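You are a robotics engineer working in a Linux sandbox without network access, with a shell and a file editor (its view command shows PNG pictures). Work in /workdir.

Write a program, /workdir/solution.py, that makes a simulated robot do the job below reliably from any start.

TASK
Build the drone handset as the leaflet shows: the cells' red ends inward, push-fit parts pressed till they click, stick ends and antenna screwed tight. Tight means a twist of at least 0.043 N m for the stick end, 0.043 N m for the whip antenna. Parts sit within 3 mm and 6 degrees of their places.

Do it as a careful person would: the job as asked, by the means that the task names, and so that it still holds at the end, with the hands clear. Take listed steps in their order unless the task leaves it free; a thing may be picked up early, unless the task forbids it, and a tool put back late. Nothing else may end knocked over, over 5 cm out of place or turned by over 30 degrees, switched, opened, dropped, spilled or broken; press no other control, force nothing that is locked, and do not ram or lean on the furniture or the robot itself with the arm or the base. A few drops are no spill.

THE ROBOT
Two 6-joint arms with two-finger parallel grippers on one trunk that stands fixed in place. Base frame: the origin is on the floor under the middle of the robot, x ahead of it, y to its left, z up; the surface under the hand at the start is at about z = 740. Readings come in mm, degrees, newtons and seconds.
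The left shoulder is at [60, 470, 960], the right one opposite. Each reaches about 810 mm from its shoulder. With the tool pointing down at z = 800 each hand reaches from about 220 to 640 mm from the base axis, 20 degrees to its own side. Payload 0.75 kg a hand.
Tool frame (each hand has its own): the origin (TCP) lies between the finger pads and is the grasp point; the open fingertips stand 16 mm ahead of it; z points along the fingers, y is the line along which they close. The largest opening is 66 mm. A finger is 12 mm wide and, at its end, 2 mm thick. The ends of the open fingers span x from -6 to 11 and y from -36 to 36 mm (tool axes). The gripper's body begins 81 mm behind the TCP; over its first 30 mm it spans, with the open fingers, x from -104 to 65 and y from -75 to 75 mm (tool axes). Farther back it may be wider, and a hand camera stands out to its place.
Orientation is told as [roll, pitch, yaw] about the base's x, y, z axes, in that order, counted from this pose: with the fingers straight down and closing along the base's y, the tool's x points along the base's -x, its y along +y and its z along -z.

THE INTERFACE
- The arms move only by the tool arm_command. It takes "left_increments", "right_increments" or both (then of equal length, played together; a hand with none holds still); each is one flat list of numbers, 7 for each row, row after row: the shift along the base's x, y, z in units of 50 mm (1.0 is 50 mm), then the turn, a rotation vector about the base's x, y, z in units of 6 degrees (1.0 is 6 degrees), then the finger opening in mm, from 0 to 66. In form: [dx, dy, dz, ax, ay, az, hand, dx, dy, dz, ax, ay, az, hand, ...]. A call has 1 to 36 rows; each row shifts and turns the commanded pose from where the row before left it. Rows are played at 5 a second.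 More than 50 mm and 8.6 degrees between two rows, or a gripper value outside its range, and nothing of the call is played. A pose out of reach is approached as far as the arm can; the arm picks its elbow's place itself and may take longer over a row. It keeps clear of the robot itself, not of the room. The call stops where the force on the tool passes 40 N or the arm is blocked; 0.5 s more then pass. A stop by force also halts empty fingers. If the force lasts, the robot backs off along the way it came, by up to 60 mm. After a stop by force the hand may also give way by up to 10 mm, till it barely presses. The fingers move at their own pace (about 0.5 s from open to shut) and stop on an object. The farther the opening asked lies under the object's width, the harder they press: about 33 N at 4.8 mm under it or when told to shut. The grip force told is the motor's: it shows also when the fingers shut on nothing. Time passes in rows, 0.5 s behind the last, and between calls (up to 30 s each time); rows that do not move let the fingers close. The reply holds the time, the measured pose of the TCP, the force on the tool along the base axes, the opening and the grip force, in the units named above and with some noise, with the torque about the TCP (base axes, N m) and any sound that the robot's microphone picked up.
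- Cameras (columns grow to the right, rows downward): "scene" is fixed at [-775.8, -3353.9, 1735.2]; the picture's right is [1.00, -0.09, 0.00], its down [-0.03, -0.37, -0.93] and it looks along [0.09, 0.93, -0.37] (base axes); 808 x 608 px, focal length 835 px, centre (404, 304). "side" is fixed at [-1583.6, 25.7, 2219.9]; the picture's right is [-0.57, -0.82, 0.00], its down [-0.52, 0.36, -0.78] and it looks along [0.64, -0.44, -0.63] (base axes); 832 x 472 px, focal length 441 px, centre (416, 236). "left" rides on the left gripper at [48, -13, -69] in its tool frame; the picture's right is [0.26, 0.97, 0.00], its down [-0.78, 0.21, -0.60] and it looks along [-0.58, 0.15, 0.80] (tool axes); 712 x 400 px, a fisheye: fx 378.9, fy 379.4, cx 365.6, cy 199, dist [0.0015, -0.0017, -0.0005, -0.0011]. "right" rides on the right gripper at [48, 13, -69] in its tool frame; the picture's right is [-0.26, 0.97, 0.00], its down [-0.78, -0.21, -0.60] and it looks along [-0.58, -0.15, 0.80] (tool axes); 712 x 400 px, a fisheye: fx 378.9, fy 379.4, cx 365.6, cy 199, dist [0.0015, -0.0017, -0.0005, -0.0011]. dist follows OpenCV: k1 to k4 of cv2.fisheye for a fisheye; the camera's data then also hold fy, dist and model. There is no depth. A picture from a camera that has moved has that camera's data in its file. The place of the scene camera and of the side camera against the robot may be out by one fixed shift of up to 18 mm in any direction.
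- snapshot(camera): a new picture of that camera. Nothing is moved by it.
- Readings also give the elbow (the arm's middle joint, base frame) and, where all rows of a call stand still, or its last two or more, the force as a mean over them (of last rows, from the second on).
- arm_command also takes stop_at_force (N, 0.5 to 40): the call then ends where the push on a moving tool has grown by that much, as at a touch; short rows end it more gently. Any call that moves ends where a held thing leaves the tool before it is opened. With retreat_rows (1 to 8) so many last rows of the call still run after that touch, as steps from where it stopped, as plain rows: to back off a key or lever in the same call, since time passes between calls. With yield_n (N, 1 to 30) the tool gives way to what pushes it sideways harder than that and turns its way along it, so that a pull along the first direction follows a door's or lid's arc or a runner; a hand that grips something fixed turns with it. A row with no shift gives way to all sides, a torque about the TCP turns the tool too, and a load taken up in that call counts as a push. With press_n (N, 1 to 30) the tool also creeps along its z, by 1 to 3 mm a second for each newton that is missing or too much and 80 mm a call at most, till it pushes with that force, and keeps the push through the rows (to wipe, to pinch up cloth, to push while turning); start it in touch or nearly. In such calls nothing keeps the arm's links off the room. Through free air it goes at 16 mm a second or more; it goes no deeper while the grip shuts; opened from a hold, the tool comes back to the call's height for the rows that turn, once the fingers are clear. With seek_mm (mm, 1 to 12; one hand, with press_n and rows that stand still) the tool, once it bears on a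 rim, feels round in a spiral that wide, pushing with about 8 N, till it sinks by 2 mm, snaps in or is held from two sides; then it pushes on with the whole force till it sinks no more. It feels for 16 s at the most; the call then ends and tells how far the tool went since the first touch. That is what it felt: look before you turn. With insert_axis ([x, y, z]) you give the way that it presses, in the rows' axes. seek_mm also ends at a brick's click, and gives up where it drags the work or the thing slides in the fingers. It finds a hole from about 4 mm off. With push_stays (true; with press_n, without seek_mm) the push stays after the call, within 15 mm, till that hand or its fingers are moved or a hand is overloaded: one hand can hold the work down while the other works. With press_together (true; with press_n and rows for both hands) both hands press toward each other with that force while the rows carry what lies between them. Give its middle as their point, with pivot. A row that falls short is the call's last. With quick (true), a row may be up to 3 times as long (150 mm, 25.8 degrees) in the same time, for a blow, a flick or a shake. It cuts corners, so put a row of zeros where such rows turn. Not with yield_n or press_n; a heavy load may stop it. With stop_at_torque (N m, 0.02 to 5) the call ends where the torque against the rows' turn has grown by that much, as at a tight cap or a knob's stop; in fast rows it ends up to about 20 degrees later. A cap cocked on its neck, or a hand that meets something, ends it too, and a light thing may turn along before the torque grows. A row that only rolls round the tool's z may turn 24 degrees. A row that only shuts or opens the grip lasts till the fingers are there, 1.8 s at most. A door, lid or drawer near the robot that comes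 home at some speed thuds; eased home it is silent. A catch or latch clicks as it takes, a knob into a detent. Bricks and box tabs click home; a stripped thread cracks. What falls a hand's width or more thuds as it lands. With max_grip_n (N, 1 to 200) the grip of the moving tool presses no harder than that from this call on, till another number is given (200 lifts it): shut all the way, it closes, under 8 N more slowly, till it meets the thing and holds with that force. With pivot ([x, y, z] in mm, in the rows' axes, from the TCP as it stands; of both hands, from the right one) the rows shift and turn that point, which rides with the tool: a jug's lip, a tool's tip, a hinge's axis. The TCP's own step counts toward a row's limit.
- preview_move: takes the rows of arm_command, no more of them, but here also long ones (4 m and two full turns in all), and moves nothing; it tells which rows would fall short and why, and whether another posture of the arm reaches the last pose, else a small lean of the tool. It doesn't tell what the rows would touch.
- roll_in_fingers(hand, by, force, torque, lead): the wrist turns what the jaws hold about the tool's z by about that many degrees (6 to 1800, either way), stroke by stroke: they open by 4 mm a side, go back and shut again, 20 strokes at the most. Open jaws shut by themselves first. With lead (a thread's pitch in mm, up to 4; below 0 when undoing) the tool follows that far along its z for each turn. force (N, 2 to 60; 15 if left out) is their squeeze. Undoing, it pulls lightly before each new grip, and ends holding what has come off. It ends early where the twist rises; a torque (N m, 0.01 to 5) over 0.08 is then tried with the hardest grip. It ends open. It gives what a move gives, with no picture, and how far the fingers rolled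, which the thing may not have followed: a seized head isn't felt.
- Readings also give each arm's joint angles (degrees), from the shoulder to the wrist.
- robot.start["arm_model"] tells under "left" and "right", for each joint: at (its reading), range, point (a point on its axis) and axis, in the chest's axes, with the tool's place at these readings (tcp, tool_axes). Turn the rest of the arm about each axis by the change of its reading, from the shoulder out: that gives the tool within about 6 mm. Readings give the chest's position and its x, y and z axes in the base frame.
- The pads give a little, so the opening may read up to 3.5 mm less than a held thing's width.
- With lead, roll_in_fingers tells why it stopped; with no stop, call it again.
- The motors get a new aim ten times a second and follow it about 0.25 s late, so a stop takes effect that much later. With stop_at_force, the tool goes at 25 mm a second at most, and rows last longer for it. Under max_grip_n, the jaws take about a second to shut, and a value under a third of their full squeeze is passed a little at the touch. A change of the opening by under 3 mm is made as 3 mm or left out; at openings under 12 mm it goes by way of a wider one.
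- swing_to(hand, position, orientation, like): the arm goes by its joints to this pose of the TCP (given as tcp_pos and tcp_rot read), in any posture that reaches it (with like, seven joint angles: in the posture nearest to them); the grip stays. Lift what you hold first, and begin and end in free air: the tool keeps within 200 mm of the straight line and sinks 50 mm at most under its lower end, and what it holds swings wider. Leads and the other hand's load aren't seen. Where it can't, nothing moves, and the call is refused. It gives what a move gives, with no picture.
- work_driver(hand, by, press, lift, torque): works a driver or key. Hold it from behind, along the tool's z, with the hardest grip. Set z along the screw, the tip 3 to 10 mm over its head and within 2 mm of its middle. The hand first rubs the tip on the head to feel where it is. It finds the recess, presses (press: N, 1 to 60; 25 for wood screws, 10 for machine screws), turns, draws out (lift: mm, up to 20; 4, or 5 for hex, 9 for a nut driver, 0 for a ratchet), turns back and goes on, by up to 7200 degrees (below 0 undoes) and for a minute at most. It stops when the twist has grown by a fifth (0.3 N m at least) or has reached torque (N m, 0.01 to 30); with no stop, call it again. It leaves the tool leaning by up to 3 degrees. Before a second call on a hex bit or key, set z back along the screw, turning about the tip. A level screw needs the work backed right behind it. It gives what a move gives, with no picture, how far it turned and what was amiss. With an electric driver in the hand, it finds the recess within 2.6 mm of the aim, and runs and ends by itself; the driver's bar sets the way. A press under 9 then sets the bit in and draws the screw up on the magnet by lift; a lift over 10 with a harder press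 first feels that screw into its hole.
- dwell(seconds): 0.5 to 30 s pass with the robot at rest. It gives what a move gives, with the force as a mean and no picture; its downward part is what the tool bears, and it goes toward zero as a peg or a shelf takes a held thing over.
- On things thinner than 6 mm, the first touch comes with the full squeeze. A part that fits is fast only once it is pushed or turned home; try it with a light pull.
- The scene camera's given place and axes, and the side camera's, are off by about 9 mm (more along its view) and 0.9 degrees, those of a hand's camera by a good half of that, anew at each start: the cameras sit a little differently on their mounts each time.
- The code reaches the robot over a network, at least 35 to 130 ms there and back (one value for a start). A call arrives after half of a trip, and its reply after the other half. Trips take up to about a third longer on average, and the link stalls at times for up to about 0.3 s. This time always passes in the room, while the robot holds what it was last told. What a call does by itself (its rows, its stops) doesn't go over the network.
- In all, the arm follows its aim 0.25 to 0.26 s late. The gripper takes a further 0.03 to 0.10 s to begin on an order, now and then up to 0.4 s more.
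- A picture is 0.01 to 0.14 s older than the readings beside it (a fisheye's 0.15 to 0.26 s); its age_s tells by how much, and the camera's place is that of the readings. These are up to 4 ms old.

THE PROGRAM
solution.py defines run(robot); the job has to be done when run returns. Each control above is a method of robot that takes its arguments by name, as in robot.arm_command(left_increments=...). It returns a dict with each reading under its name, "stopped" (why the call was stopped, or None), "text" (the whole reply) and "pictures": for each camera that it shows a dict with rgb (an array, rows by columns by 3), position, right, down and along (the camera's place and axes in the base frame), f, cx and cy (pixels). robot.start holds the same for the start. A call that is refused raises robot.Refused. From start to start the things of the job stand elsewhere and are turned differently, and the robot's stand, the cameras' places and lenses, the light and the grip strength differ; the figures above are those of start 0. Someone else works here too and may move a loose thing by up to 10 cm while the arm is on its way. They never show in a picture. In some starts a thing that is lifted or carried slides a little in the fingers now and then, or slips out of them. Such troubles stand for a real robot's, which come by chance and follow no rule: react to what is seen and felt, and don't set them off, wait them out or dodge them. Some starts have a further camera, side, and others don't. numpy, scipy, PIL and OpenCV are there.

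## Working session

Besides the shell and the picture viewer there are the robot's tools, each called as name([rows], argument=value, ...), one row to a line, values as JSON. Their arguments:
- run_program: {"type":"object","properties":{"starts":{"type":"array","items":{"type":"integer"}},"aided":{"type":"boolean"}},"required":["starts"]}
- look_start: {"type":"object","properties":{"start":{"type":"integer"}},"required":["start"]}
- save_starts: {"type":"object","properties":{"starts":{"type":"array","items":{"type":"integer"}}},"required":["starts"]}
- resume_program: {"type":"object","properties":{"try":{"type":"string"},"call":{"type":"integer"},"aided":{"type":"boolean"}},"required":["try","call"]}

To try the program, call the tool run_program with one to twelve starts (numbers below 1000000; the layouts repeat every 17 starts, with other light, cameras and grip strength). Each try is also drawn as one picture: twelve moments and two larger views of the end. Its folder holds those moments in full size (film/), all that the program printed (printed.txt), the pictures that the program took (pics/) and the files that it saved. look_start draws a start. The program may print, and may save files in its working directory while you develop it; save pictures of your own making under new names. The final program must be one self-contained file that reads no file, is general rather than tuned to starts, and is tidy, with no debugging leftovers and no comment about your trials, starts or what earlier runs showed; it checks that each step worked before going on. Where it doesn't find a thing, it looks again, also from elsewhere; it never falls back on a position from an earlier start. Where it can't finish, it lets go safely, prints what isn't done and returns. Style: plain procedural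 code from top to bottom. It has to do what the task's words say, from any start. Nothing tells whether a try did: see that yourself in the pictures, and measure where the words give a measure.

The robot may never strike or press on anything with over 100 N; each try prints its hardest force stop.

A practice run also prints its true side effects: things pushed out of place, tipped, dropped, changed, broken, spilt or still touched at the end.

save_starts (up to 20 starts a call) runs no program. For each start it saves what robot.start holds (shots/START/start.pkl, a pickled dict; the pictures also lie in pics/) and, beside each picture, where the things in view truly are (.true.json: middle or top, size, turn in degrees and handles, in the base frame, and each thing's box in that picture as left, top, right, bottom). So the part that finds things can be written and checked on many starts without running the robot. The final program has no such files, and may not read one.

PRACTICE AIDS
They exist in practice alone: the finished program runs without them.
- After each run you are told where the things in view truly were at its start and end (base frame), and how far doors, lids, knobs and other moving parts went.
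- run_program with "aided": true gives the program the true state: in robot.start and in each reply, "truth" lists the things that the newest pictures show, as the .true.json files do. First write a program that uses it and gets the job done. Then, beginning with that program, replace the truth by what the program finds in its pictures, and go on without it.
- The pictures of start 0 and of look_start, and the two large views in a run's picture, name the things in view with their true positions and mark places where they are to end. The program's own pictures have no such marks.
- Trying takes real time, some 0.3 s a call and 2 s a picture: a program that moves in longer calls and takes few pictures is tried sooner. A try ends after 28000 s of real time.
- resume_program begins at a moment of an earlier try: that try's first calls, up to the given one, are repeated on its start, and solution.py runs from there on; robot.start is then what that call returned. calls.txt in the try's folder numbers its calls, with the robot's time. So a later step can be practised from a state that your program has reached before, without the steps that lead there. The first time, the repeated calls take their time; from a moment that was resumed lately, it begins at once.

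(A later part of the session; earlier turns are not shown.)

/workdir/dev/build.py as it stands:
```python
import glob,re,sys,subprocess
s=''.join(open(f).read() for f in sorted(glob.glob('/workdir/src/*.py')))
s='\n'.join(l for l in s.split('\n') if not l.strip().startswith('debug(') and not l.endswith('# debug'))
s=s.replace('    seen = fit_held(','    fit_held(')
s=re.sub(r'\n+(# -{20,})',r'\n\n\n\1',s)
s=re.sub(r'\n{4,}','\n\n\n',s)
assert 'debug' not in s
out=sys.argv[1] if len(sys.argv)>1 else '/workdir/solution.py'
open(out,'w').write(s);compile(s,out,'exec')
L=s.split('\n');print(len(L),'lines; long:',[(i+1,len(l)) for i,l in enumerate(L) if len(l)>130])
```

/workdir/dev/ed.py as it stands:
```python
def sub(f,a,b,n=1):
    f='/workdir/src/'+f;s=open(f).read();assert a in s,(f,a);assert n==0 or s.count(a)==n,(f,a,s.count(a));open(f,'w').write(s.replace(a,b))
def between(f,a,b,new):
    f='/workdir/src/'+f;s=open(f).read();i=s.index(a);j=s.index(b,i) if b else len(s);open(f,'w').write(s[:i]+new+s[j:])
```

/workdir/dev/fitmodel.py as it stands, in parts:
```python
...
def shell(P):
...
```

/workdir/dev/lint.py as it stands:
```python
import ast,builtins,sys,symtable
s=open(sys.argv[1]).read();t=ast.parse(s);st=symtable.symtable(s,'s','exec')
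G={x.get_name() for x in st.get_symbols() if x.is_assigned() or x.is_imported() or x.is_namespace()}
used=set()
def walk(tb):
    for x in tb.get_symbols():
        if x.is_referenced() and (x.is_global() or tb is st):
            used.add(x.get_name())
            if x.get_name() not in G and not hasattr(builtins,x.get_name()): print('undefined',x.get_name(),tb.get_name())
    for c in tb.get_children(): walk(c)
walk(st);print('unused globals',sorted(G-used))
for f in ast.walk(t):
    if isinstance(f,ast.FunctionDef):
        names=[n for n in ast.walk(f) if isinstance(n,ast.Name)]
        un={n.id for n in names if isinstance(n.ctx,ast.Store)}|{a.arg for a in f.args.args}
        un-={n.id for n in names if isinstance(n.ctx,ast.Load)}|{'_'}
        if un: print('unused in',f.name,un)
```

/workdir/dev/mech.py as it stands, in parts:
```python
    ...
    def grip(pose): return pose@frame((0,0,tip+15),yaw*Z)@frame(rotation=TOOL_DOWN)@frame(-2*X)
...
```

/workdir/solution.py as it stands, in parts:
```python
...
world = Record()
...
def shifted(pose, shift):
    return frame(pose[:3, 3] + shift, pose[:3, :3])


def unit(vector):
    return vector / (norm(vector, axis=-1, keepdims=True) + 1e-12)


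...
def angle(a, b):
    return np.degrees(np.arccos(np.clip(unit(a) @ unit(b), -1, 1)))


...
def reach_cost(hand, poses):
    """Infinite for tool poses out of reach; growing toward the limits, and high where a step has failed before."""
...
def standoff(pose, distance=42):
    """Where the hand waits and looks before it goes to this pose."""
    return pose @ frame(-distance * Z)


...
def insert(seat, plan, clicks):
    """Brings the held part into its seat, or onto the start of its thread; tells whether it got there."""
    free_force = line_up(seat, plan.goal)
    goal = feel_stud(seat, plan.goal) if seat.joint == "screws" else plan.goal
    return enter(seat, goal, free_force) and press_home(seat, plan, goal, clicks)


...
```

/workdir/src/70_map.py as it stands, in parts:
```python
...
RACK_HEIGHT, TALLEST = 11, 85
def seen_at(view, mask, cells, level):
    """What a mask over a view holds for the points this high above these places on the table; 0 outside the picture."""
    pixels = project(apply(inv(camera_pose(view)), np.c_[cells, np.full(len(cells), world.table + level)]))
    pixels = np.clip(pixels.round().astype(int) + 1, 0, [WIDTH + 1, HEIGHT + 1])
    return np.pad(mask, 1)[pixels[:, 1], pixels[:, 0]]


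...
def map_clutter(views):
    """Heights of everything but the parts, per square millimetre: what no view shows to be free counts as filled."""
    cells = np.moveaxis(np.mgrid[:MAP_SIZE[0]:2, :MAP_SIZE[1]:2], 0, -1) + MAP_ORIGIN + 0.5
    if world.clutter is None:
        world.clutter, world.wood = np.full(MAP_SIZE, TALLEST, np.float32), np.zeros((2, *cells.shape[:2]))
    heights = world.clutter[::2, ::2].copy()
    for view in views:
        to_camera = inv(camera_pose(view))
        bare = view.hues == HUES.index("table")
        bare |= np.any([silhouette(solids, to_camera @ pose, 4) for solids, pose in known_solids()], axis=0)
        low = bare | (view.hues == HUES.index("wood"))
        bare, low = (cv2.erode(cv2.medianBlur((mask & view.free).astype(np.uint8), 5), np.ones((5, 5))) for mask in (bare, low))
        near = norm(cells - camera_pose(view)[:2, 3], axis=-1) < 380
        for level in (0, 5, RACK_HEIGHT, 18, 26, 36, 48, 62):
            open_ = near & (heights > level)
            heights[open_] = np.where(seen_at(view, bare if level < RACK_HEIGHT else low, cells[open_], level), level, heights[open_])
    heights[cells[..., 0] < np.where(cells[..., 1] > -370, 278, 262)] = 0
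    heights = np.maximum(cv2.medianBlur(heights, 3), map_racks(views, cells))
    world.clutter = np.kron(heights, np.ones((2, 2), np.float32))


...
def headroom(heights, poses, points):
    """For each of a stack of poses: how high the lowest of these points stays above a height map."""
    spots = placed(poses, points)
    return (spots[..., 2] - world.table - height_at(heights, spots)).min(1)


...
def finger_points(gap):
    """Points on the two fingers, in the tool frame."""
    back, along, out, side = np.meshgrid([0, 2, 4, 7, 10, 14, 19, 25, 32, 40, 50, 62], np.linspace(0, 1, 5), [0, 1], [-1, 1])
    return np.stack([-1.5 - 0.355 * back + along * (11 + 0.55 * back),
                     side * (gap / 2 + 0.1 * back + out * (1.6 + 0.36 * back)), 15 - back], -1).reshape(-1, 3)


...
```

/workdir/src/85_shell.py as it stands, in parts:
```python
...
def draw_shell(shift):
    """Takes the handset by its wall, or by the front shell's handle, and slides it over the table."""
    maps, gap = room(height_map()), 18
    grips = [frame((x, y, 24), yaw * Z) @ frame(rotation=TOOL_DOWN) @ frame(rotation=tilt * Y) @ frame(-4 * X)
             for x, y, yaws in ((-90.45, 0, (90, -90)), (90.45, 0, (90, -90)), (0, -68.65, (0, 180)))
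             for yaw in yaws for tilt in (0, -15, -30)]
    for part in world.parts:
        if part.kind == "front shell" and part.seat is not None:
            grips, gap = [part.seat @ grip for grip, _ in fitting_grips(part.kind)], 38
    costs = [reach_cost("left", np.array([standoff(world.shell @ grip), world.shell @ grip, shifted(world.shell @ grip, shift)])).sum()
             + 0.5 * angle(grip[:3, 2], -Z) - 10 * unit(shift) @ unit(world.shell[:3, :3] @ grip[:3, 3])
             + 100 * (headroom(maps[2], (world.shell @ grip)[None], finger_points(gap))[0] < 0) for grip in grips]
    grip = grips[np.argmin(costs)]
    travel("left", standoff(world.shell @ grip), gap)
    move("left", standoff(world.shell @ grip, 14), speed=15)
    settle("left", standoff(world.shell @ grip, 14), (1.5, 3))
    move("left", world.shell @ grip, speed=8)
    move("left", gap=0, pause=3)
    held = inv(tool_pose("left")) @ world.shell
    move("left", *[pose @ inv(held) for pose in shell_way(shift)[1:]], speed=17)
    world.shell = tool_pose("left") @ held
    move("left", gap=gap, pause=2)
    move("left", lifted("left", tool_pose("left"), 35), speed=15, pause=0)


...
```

```bash
cd /workdir && python3 - <<'E'
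import sys;sys.path.insert(0,'dev')
from ed import *
sub('70_map.py',"""            heights[open_] = np.where(seen_at(view, bare if level < RACK_HEIGHT else low, cells[open_], level), level, heights[open_])
""","""            free = seen_at(view, bare if level < RACK_HEIGHT else low, cells[open_], level)
            heights[open_] = np.where(free, level, heights[open_])
""")
sub('85_shell.py',"""    costs = [reach_cost("left", np.array([standoff(world.shell @ grip), world.shell @ grip, shifted(world.shell @ grip, shift)])).sum()
             + 0.5 * angle(grip[:3, 2], -Z) - 10 * unit(shift) @ unit(world.shell[:3, :3] @ grip[:3, 3])
             + 100 * (headroom(maps[2], (world.shell @ grip)[None], finger_points(gap))[0] < 0) for grip in grips]
""","""    costs = [reach_cost("left", np.array([standoff(tool), tool, shifted(tool, shift)])).sum()
             + 0.5 * angle(tool[:3, 2], -Z) - 10 * unit(shift) @ unit((tool - world.shell)[:3, 3])
             + 100 * (headroom(maps[2], tool[None], finger_points(gap))[0] < 0) for tool in world.shell @ np.array(grips)]
""")
E
python3 dev/build.py && python3 dev/lint.py solution.py; sed -n 1720,2130p solution.py
```

```text
2368 lines; long: []
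unused globals ['run']
unused in accept {'mask'}


def cheapest(planner, parts):
    """The part for which the planner has the best plan, or None."""
    plans = [(plan.cost, k) for k, plan in enumerate(map(planner, parts)) if plan]
    return parts[min(plans)[1]] if plans else None


# ---------------------------------------------------------------- taking and putting down

def look_closely(hand, part):
    """Takes the pose of a part anew from a picture made just before it is gripped."""
    view = take_view(hand)
    camera, spec = camera_pose(view), KINDS[part.kind]
    standing_round = not spec.symmetry and abs(part.pose[2, 2]) > 0.7
    if part.flat or upright(part):
        prior = spread((0.7, 0.7, 0.1 if standing_round else 10), (8, 8, 1), part.pose)
    else:
        prior = spread(8, (6, 6, 3), part.pose)
    others = scenery(middle_of(part), 120, part)

    def best_fit(turns, span):
        return search(view, MODELS[part.kind], [inv(camera) @ turned(part, yaw) for yaw in turns], span, prior, 2.5,
                      2 + len(turns) // 4, (8, 4, 2.5), others=others)

    turns = [0] if standing_round else [0, -9, 9, 180] if part.kind == "main board" else [0, -9, 9]
    found, skin = max((best_fit([yaw], 9) for yaw in turns), key=lambda found: found.score), surface(part.kind)
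    if found.score < 0.36 and part.flat:
        turns = yaws(part.kind, upper_side(part.pose))
        found = max(found, best_fit(turns - np.median(turns), 13), key=lambda found: found.score)
    colours = support(skin, [evidence(view, skin.colours, others)], (camera @ found.in_camera)[None])[0]
    if min(found.score + colours, 1.5 * found.score) < 0.45 - 0.12 * min(times_missed(part.kind, part.pose), 2):
        raise Trouble("the %s is not where it was" % part.kind)
    part.pose = camera @ found.in_camera @ right_way_round(part.kind, [(view, found.in_camera)])
    if part.flat:
        part.pose = laid_down(part.kind, part.pose, upper_side(part.pose))


def fit_held(view, part, firm, **scene):
    """Takes the pose of a held part anew; `firm` is the prior for one that has not slid in the fingers."""
    mount, model = arms[view.hand].mount, MODELS[part.kind]
    held = inv(mount) @ part.in_hand
    found = fit(view, model, held, firm, (7, 4, 2.5), **scene)
    starts = [inv(mount) @ shifted(part.in_hand, shift) for shift in (-3 * Z, 0 * Z, 3 * Z, 7 * Z, 4 * X, -4 * X)]
    slid = [fit(view, model, start, spread((1, 5, 2), (2, 0.5, 2), part.in_hand), (7, 4, 2.5), **scene) for start in starts]
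    found = max([found] + slid, key=lambda each: each.score + (each is found) * (0.13 + 3 / (found.length + 5)))
    if found.score > 0.3:
        part.in_hand = mount @ found.in_camera
    return found


def approach(part, planner):
    """Brings a hand near a part as the planner chooses, and looks closely, till plan and part agree; gives the plan."""
    for _ in range(3):
        plan, before = planner(part), part.pose
        if not plan:
            raise NoGrip("there is no way to grip the %s" % part.kind)
        travel(plan.hand, standoff(part.pose @ plan.grip), OPEN)
        look_closely(plan.hand, part)
        change = untwist(inv(before) @ part.pose)
        if norm(change[:3]) < 12 and norm(apply(before, KINDS[part.kind].middle) - middle_of(part)) < 7:
            return plan
    raise Trouble("the %s was not seen twice in the same place" % part.kind)


def pick(part, planner):
    """Grips a part in the way that the planner chooses and lifts it; gives the plan."""
    plan = approach(part, planner)
    hand, arm = plan.hand, arms[plan.hand]
    goal = above_table((part.pose @ plan.grip)[None], plan.width)[0][0]
    near = standoff(goal, 13)
    move(hand, near, gap=plan.width + 2 * plan.play, speed=15)
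    settle(hand, near, (min(1.5, 0.3 * plan.play), 3))
    move(hand, goal, speed=7, pause=1)
    settle(hand, goal, (2.5, 1.2), tries=2)
    if norm((tool_pose(hand) - goal)[:3, 3]) > 5:
        raise Trouble("the fingers did not get round the %s" % part.kind)
    move(hand, gap=0, pause=3)
    if not max(1, plan.hold.width - 4) < arm.gap < plan.width + 4:
        move(hand, gap=plan.width + 2 * plan.play, pause=3)
        raise Trouble("the fingers did not close on the %s" % part.kind)
    grip = inv(part.pose) @ tool_pose(hand)
    part.in_hand = inv(squared(grip, plan.hold) if arm.gap < plan.hold.width + 1.5 else grip)
    arm.holding = part
    if not move(hand, lifted(hand, tool_pose(hand), 30), speed=12):
        raise Trouble("the %s could not be lifted" % part.kind)
    view = take_view(hand)
    found = fit_held(view, part, spread((0.7, 0.7, 2), (1.5, 0.5, 0.6), part.in_hand))
    if found.score > 0.4 and abs(part.pose[2, 2]) < 0.7:
        part.in_hand = part.in_hand @ right_way_round(part.kind, [(view, found.in_camera)])
    return plan


def press(hand, forces, rows, clicks=np.inf):
    """Pushes down with each of these forces till the tool sinks no more or the count of clicks is passed; then rests."""
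    for force in forces:
        for _ in range(4):
            height = tool_pose(hand)[2, 3]
            send(hand, [[0] * 6 + [arms[hand].opening]] * rows, press_n=force, insert_axis=[0.0, 0.0, -1.0])
            if world.clicks > clicks or height - tool_pose(hand)[2, 3] < 2.5:
                break
        if world.clicks > clicks:
            break
    anchor(hand)


def sway(hand, force, reach, degrees):
    """Pushes down lightly while the tool goes to and fro in all level directions and about its axis."""
    phase = np.linspace(0, 2 * np.pi, 34)
    path = np.c_[reach / 50 * np.sin(np.outer(phase, (2, 3))), np.zeros((len(phase), 3)), degrees / 6 * np.sin(4 * phase)]
    send(hand, [[*step, arms[hand].opening] for step in np.diff(path, axis=0)], press_n=force, insert_axis=[0.0, 0.0, -1.0])
    anchor(hand)


def release(hand):
    """Takes what a hand held to stay where it is now."""
    part, arms[hand].holding = arms[hand].holding, None
    part.pose = tool_pose(hand) @ part.in_hand


def let_go(hand, gap):
    """Opens the fingers this far and draws them off."""
    move(hand, gap=gap, max_grip_n=200)
    away = standoff(tool_pose(hand), 32)
    move(hand, away if reachable(hand, away) else lifted(hand, tool_pose(hand), 32), speed=12, pause=0)


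def put_down(hand):
    """Sets the held part on the table where least is left to do with it."""
    arm = arms[hand]
    part = arm.holding
    part.pose = tool_pose(hand) @ part.in_hand
    heights = table_map(part)
    place = plan_place(part, hand, inv(part.in_hand), arm.gap, room(heights), free_spots(part, heights))
    if not place:
        raise Trouble("there is no room for the %s" % part.kind)
    goal = above_table((frame(2 * Z) @ place[0] @ inv(part.in_hand))[None], arm.gap)[0][0]
    travel(hand, shifted(goal, 12 * Z))
    move(hand, goal, speed=8, pause=0)
    press(hand, [3], 4)
    too_high = tool_pose(hand)[2, 3] > goal[2, 3] + 5
    release(hand)
    let_go(hand, arm.gap + 13)
    if too_high:
        raise Trouble("the %s came down on something" % part.kind)
    part.pose = laid_down(part.kind, part.pose, upper_side(place[0]))
    part.flat = True
    part.places.append(middle_of(part))


def carry(part):
    """Brings a part a step nearer to being ready for fitting."""
    put_down(pick(part, plan_carrying).hand)


def drag(part):
    """Slides a part that no hand can grip to more open ground, and looks where it has got to."""
    plan = approach(part, plan_dragging)
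    hand, near = plan.hand, frame(5 * Z) @ part.pose @ plan.grip
    move(hand, standoff(near, 20), gap=0, speed=15)
    move(hand, near, speed=8)
    settle(hand, near, (1.5, 2.5))
    press(hand, [4], 4)
    start = tool_pose(hand)
    send(hand, [[*plan.shift / 20 / 50, 0, 0, 0, 0]] * 23, press_n=4, insert_axis=[0.0, 0.0, -1.0])
    anchor(hand)
    part.pose = shifted(part.pose, (tool_pose(hand) - start)[:3, 3] * [1, 1, 0])
    move(hand, lifted(hand, tool_pose(hand), 35), speed=12)
    recover(part)


# ---------------------------------------------------------------- fitting

TIGHT = 0.055


def handset_solids():
    fitted = [part for part in world.parts if part.seat is not None]
    return SOLIDS["back shell"] + [solid for part in fitted for solid in moved(SOLIDS[part.kind], part.seat)]


def sight_handset(view, spans=(5, 18)):
    """Takes the pose of the handset from a view of the left hand, searching wider and wider; gives the fit or None."""
    arm, camera, model = arms["left"], camera_pose(view), make_model(handset_solids(), 2)
    hidden = ~view.free
    if arm.holding:
        hidden = hidden | silhouette(SOLIDS[arm.holding.kind], inv(arm.mount) @ arm.holding.in_hand, 3)
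    for span in spans:
        turns = sorted(np.arange(-(span // 5), span // 5 + 1) * 3, key=abs)[:25]
        found = search(view, model, [inv(camera) @ world.shell @ frame(rotation=yaw * Z) for yaw in turns], span,
                       spread((0.7, 0.7, 2), (4, 4, 1.5)), 3 + span / 40, 1 + span // 8, (10, 6, 4, 2.5), hidden=hidden)
        if found.score > (0.3 if span == spans[-1] else 0.4) and found.length > 100:
            world.shell = camera @ found.in_camera
            return found
    return None


def locate_handset():
    """Looks at the handset from above, if need be from farther off and from other sides, and takes its pose anew."""
    target = world.shell[:3, 3] + 10 * Z
    for nearest, swing, spans in ((230, 0, (18,)), (330, 0, (60,)), (330, 35, (120,)), (330, -35, (120,))):
        poses = [looking("left", target, distance, heading(target - shoulder("left")) + swing, 62 - less)
                 for less in (0, 12) for distance in range(nearest, 420, 20)]
        for pose in [pose for pose in poses if reachable("left", pose, 3)][:1]:
            travel("left", pose, None if arms["left"].holding else OPEN)
            if sight_handset(take_view("left"), spans):
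                world.shell = levelled(world.shell)
                return
    raise Trouble("the handset was not found")


def look_at_work():
    """Takes the poses of the handset and of the part in the left hand from one picture; tells whether it could."""
    arm, view = arms["left"], take_view("left")
    part = arm.holding
    if part.kind != "front shell" and not sight_handset(view):
        return False
    others = moved(handset_solids(), world.shell)
    fit_held(view, part, spread((0.3, 0.3, 1), (0.8, 0.3, 0.3), part.in_hand), others=others)
    return True


def misfit(goal):
    """The pose of the held part, as rotation vector and shift, against its goal in the back shell."""
    return untwist(inv(world.shell @ goal) @ tool_pose("left") @ arms["left"].holding.in_hand)


def line_up(seat, goal):
    """Brings the held part over its seat, turned as it has to be; gives the force that a free descent reads."""
    part = arms["left"].holding
    tallest = max(solid.starts[:, 2].max() for solid in handset_solids())
    hover = goal @ frame(seat.hover * Z)
    high = goal @ frame(max(seat.hover + 10, tallest + 6 - goal[2, 3]) * Z)
    for _ in range(3):
        travel("left", world.shell @ high @ inv(part.in_hand))
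        if look_at_work():
            break
        locate_handset()
    else:
        raise Trouble("the handset was not recognised")
    if not reachable("left", world.shell @ goal @ inv(part.in_hand)):
        raise Trouble("the place of the %s is out of reach" % part.kind)
    if norm(misfit(high)[3:5]) > 4:
        move("left", world.shell @ high @ inv(part.in_hand), speed=8, pause=0)
    move("left", world.shell @ hover @ inv(part.in_hand), speed=8)
    free_force = arms["left"].force[2]
    size = norm(MODELS[part.kind].points[:, :2], axis=1).max() if KINDS[part.kind].symmetry else 1
    look_at_work()
    for _ in range(3):
        error = misfit(hover)
        if abs(error[2]) < max(0.25, np.degrees(0.25 / size)) and norm(error[:2]) < 1.5:
            break
        move("left", world.shell @ hover @ inv(part.in_hand), speed=8)
    return free_force


def toward(goal, offset=(0, 0)):
    """The level shift that would bring the held part this far beside its goal."""
    return (world.shell @ goal)[:3, :3] @ np.r_[offset - misfit(goal)[3:5], 0]


def feel_stud(seat, goal):
    """Sets the held part down beside the middle of its stud; gives the goal as the height that was felt corrects it.

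    The pictures tell least along the line of sight, so that is where the error is taken to lie.
    """
    arm = arms["left"]
    move("left", world.shell @ goal @ frame((seat.rim + 2) * Z) @ inv(arm.holding.in_hand) @ frame(3.5 * Y), speed=8)
    press("left", [4], 4)
    look_at_work()
    sight = goal[:3, 3] - (inv(world.shell) @ tool_pose("left") @ arm.mount)[:3, 3]
    return shifted(goal, sight / sight[2] * np.clip(misfit(goal)[5] - seat.rim, -3, 7))


def enter(seat, goal, free_force):
    """Lowers the held part into its seat; each time it lands on the rim it is lifted, shifted and lowered again."""
    arm, clicks, landings = arms["left"], world.clicks, []
    part = arm.holding
    for _ in range(5):
        error = misfit(goal)
        if error[5] < seat.rim + 4.5 and norm(error[3:5]) < 1.5:
            break
        nudge("left", toward(goal) - np.clip(error[5] - seat.rim - 3, -2, 4) * Z, part.in_hand[:3, 3])
    for _ in range(40):
        error, point = misfit(goal), part.in_hand[:3, 3]
        gap, load = error[5] - seat.rim, arm.force[2] - free_force
        if gap < -min(2.2, 0.5 * seat.rim) or world.clicks > clicks or (landings and gap < min(min(landings), 1.5) - 2.2):
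            return True
        if len(landings) > 14:
            break
        if load > (2 if gap < 2 else 4):
            landings.append(gap)
            if len(landings) % 3 == 2 and gap < 1 and part.kind in ("switch", "knob"):
                press("left", [12], 4, clicks)
                continue
            if len(landings) == 3 and min(landings) > 2 and part.kind != "front shell":
                sight = apply(part.in_hand, KINDS[part.kind].middle) - arm.mount[:3, 3]
                part.in_hand = shifted(part.in_hand, sight * min(landings) / sight[2])
                landings = [0.0] * 3
            look_at_work()
            offset = circle(137.5 * len(landings))[0] * np.clip(0.2 * (len(landings) - 2), 0, 1.6)
            went = hop("left", 0.8 * toward(goal, offset) + np.clip((load - 4) / 3, -1, 2.5) * Z, 0, point, 2)
        elif gap > 1 and not landings:
            went = hop("left", 0.8 * toward(goal) - (gap + 1) * Z, 0, point, 0.5 * (gap > 2))
        else:
            went = hop("left", -1.6 * Z, 0, point, 0)
        if not went:
            break
    return False


def grip_anew(plan):
    """Lets the held part settle level in its seat, and takes it again as was planned."""
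    arm, pose = arms["left"], world.shell @ plan.goal @ frame(misfit(plan.goal)[3:])
    move("left", gap=arm.gap + 2 * plan.slack + 2.2)
    move("left", shifted(pose @ plan.grip, 5 * Z), shifted(pose @ plan.grip, Z), speed=8)
    move("left", gap=0, pause=3)
    arm.holding.in_hand = inv(squared(inv(pose) @ tool_pose("left"), plan.hold))


def press_home(seat, plan, goal, clicks):
    """Presses the held part down till it clicks or lies in its seat, working it to and fro if need be."""
    for effort in range(3):
        if world.clicks > clicks:
            break
        if effort == 2 and seat.kind in ("display", "radio module", "fan", "front shell"):
            grip_anew(plan)
        elif effort or seat.kind == "front shell":
            sway("left", 3, 3 if seat.kind == "front shell" else 1.5, 2)
        press("left", (6, 13, 19, 23, 27, 29)[:4 + effort] if seat.joint == "clicks" else [6], 6, clicks)
        error = misfit(goal)
        if seat.joint != "clicks" and norm(error[3:5]) < 4.5 and error[5] < (2.2 if seat.joint == "lies" else seat.rim - 2):
            return True
    return seat.joint == "clicks" and world.clicks > clicks


def insert(seat, plan, clicks):
    """Brings the held part into its seat, or onto the start of its thread; tells whether it got there."""
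    free_force = line_up(seat, plan.goal)
    goal = feel_stud(seat, plan.goal) if seat.joint == "screws" else plan.goal
    return enter(seat, goal, free_force) and press_home(seat, plan, goal, clicks)


def screw_tight(seat):
    """Turns the part between the fingers down its thread, the last of the way in short strokes with a firm grip.

    Tells whether the twist rose far enough above that of the running thread.
    """
    arm, spec = arms["left"], KINDS[seat.kind]
    width, grip = spec.holds[0].width, seat.pose @ frame((spec.tip + 15) * Z, TOOL_DOWN)
    anchor("left", joints_for("left", shifted(tool_pose("left"), -2 * Z)))
    done, running, tightening, misses = 135 - arm.joints[5], [], [], 0
    roll("left", 135)
    while misses < 4 and done < seat.thread + 900:
        stroke = np.clip(seat.thread - 100 - done, 40, 270)
        move("left", gap=width + 12, max_grip_n=8 if stroke > 40 else 28)
        if misses:
            sight_handset(take_view("left"), (5,))
        anchor("left", np.r_[joints_for("left", world.shell @ grip)[:5], arm.aim[5]])
        roll("left", -stroke / 2)
        move("left", gap=0, pause=7)
        for to in np.linspace(-stroke / 2, stroke / 2, max(4, int(stroke / 38) + 1))[1:]:
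            if abs(arm.gap - width) > 3.5:
                break
            done += to - arm.aim[5]
            roll("left", to)
            (running if stroke > 40 else tightening).append(arm.twist)
        misses = misses + 1 if abs(arm.gap - width) > 3.5 else 0
        if len(tightening) > 8 and done > seat.thread + 90 and np.mean(tightening[-9:]) > np.median(running) + TIGHT:
            return True
    return False


def in_place(part):
    """Whether a picture, or in doubt a search from several sides, shows a part in its seat."""
    move("left", gap=OPEN)
    view = take_view("left")
    sight_handset(view)
    part.pose = world.shell @ part.seat
    others = scenery(middle_of(part), 120, part)
    found = fit(view, MODELS[part.kind], inv(camera_pose(view)) @ part.pose, spread(2, (1, 1, 2)), (7, 4, 2.5), others=others)
    if found.score > 0.5:
        return True
    found = find_stray(part, look_about(middle_of(part)))
    return found.merit > 0.4 and same_pose(part.kind, found.pose, part.pose, 4, 7)


def fit_part(part, seat):
    """Takes a part, puts it into its seat, drives it home and checks that it is there."""
    if part.kind == "front shell":
        plan = plan_fitting(part, seat)
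        travel("left", world.shell @ plan.goal @ frame(seat.hover * Z + 5 * Z) @ plan.grip, OPEN)
        if not sight_handset(take_view("left")):
            locate_handset()
    plan, clicks = pick(part, lambda part: plan_fitting(part, seat)), world.clicks
    if not any(insert(seat, plan, clicks) for _ in range(1 if part.kind == "front shell" else 3)):
        raise Trouble("the %s did not go into its place" % part.kind)
    arms["left"].holding, part.seat = None, plan.goal
    felt = seat.joint == "clicks" or seat.joint == "screws" and any(screw_tight(seat) for _ in range(2))
    let_go("left", plan.hold.width + 12 if seat.joint == "screws" else arms["left"].gap + 2 * plan.slack + 2.2)
    if not felt and not in_place(part):
        part.seat = None
        raise Trouble("the %s is not in its place" % part.kind)
    if not felt and seat.joint == "screws":
        world.doubts.append("a %s was not felt to be tight" % part.kind)
    world.shell = levelled(world.shell)


# ---------------------------------------------------------------- bringing the back shell within reach

def shell_way(shift):
```

```bash
cd /workdir && sed -n 2130,2400p solution.py
```

```text
def shell_way(shift):
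    """Poses of the back shell along a straight shift over the table."""
    return [shifted(world.shell, share * shift) for share in np.linspace(0, 1, int(norm(shift) / 15) + 2)]


def in_the_way(shift):
    """The parts that the back shell, or the fingers that draw it, would meet on this shift."""
    if norm(shift) < 1:
        return []
    frames = inv(np.array(shell_way(shift)))
    return [part for part in loose()
            if (np.abs(placed(frames @ part.pose, some_points(part.kind))[..., :2]) < [102, 77]).all(2).any()]


def plan_shell():
    """The shift of the back shell that brings all seats under the left hand and leaves least to clear away."""
    outline_points = np.array([(x, y, 0) for x in range(-95, 96, 10) for y in range(-72, 73, 12)], float)
    choices = []
    for shift in np.array(list(itertools.product(range(-150, 31, 10), range(-20, 301, 10), [0]))):
        place = world.shell[:3, 3] + shift
        distance = norm((place - shoulder("left"))[:2])
        if 380 < distance < 490 and place[0] > 365:
            cost = max(0, distance - 445) + 0.3 * max(0, 250 - place[1]) + 0.1 * norm(shift) + 20 * (norm(shift) > 0)
            cost += sum(130 if part.kind == "front shell" else 60 for part in in_the_way(shift))
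            cost += 1000 * (headroom(world.clutter, np.array(shell_way(shift)[1:]), outline_points).min() < -6)
            choices.append((cost, shift))
    return min(choices, key=lambda choice: choice[0], default=(0, 0 * Z))[1]


def draw_shell(shift):
    """Takes the handset by its wall, or by the front shell's handle, and slides it over the table."""
    maps, gap = room(height_map()), 18
    grips = [frame((x, y, 24), yaw * Z) @ frame(rotation=TOOL_DOWN) @ frame(rotation=tilt * Y) @ frame(-4 * X)
             for x, y, yaws in ((-90.45, 0, (90, -90)), (90.45, 0, (90, -90)), (0, -68.65, (0, 180)))
             for yaw in yaws for tilt in (0, -15, -30)]
    for part in world.parts:
        if part.kind == "front shell" and part.seat is not None:
            grips, gap = [part.seat @ grip for grip, _ in fitting_grips(part.kind)], 38
    costs = [reach_cost("left", np.array([standoff(tool), tool, shifted(tool, shift)])).sum()
             + 0.5 * angle(tool[:3, 2], -Z) - 10 * unit(shift) @ unit((tool - world.shell)[:3, 3])
             + 100 * (headroom(maps[2], tool[None], finger_points(gap))[0] < 0) for tool in world.shell @ np.array(grips)]
    grip = grips[np.argmin(costs)]
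    travel("left", standoff(world.shell @ grip), gap)
    move("left", standoff(world.shell @ grip, 14), speed=15)
    settle("left", standoff(world.shell @ grip, 14), (1.5, 3))
    move("left", world.shell @ grip, speed=8)
    move("left", gap=0, pause=3)
    held = inv(tool_pose("left")) @ world.shell
    move("left", *[pose @ inv(held) for pose in shell_way(shift)[1:]], speed=17)
    world.shell = tool_pose("left") @ held
    move("left", gap=gap, pause=2)
    move("left", lifted("left", tool_pose("left"), 35), speed=15, pause=0)


def bring_shell():
    """Clears the way for the back shell and draws it to where the left hand reaches all of it."""
    shift = plan_shell()
    if norm(shift) > 0:
        world.reserved = shell_way(shift)
        for part in in_the_way(shift):
            attempt(carry, part)
        world.reserved = []
        locate_handset()
        draw_shell(shift)
    locate_handset()


# ---------------------------------------------------------------- the job

def take_stock(views):
    find_parts(views)
    map_clutter(views)


def search_table():
    """Looks over the whole table again, from other places than before."""
    world.rounds += 1
    shift = (0, 25, -25, 12, -12)[world.rounds % 5]
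    take_stock(look_round("right", shift) + look_round("left", shift))


def free_hands():
    """Sets down whatever the hands still hold."""
    for hand, arm in arms.items():
        for _ in range(3):
            try:
                if arm.holding:
                    move(hand, lifted(hand, tool_pose(hand), 30), speed=12)
                    put_down(hand)
            except Trouble as trouble:
                print("Setting down again:", trouble)
                world.failures.append(world.goal)
        if arm.holding:
            press(hand, [3], 10)
            release(hand)
            let_go(hand, arm.gap + 13)


def look_for(part):
    """Looks for a part round where it was, and again where it seems to be if that is off to the side."""
    for _ in range(2):
        views = look_about(middle_of(part))
        if views[0].hand == "left" and part.kind != "front shell" and norm((part.pose - world.shell)[:2, 3]) < 150:
            sight_handset(views[0], (5, 18))
            world.shell = levelled(world.shell)
        before, part = part, find_stray(part, views)
        if norm((middle_of(part) - middle_of(before))[:2]) < 45:
            break
    if part.merit > 0.55 and part.edges > 0.2:
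        world.parts.append(part)
    take_stock(views)


def recover(part):
    """Forgets where a part was taken to be and looks for it: near there, then in the handset, then all over the table."""
    free_hands()
    world.parts = [other for other in world.parts if other is not part]
    wanted = missing(part.kind)
    look_for(part)
    if missing(part.kind) == wanted:
        part.pose = shifted(world.shell, 20 * Z)
        look_for(part)
    if missing(part.kind) == wanted:
        search_table()


def attempt(step, part, *more):
    """Does a step with a part; tells whether it worked, and finds the part anew if not."""
    try:
        step(part, *more)
        return True
    except NoGrip:
        return False
    except Trouble as trouble:
        print("Trying again:", trouble)
    world.failures.append(world.goal)
    if not any(arm.holding for arm in arms.values()):
        world.misses.append(Record(kind=part.kind, pose=part.pose))
    recover(part)
    return False


def loose(kind=None):
    return [part for part in world.parts if part.seat is None and kind in (None, part.kind)]


def neighbours(parts):
    """The loose parts that lie close to any of these."""
    return [other for other in loose() for part in parts if other.kind != part.kind
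            and norm(middle_of(other) - middle_of(part)) < (150 if other.kind in ("front shell", "antenna") else 75)]


def unstack():
    """Moves the parts that lie on other things to the bare table, and looks at what was under them."""
    for _ in range(8):
        resting = [part for part in loose() if not part.flat and not upright(part) and plan_carrying(part)]
        if not resting:
            return
        part = max(resting, key=lambda part: middle_of(part)[2])
        place = middle_of(part)
        if attempt(carry, part) and any(map(missing, KINDS)):
            take_stock(look_about(place))


def work_toward(seat):
    """Does the next step toward filling a seat; tells whether it is filled."""
    unstack()
    if not within_reach(seat):
        bring_shell()
    parts = loose(seat.kind)
    ready = cheapest(lambda part: plan_fitting(part, seat), parts)
    if ready:
        return attempt(fit_part, ready, seat)
    movable = cheapest(plan_carrying, parts) or cheapest(plan_carrying, neighbours(parts))
    if movable:
        if movable.kind != seat.kind:
            movable.places.append(middle_of(movable))
        attempt(carry, movable)
    elif cheapest(plan_dragging, parts):
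        attempt(drag, cheapest(plan_dragging, parts))
    else:
        search_table()
    return False


def fill(seat):
    """Gets a part of the right kind ready and fits it into this seat."""
    for _ in range(14):
        try:
            if work_toward(seat):
                return
        except (Trouble, ValueError, cv2.error) as trouble:
            print("Going on after:", trouble)
    raise Trouble("the %s could not be fitted" % seat.kind)


def get_ready():
    """Calibrates the arms and finds everything on the table."""
    for hand in HANDS:
        find_mount(hand)
    for shift in (0, 25, -25):
        views = look_round("right", shift) + look_round("left", shift)
        sighting = find_shell(views)
        if sighting:
            break
    else:
        raise Trouble("the back shell was not found")
    sightings = [sighting]
    adjust(sightings)
    for hand in HANDS:
        calibrate(hand, sightings)
    take_stock(views)


def withdraw():
    """Empties the hands and takes them away from the work."""
    free_hands()
    for hand in HANDS:
        move(hand, *route(hand, parking(hand)), parking(hand), gap=OPEN)


def run(robot):
    seats = list(SEATS)
    begin(robot)
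    try:
        get_ready()
        unstack()
        bring_shell()
        while seats:
            fill(seats[0])
            seats.pop(0)
    except (Trouble, robot.Refused) as trouble:
        print("Stopped:", trouble)
    withdraw()
    if seats:
        print("Not fitted:", ", ".join(seat.kind for seat in seats))
    else:
        print("The handset is built" + "".join(", but " + doubt for doubt in world.doubts) + ".")
```

```bash
cd /workdir && mkdir -p builds && cp solution.py builds/sol_046.py
```

```text
(no output)
```

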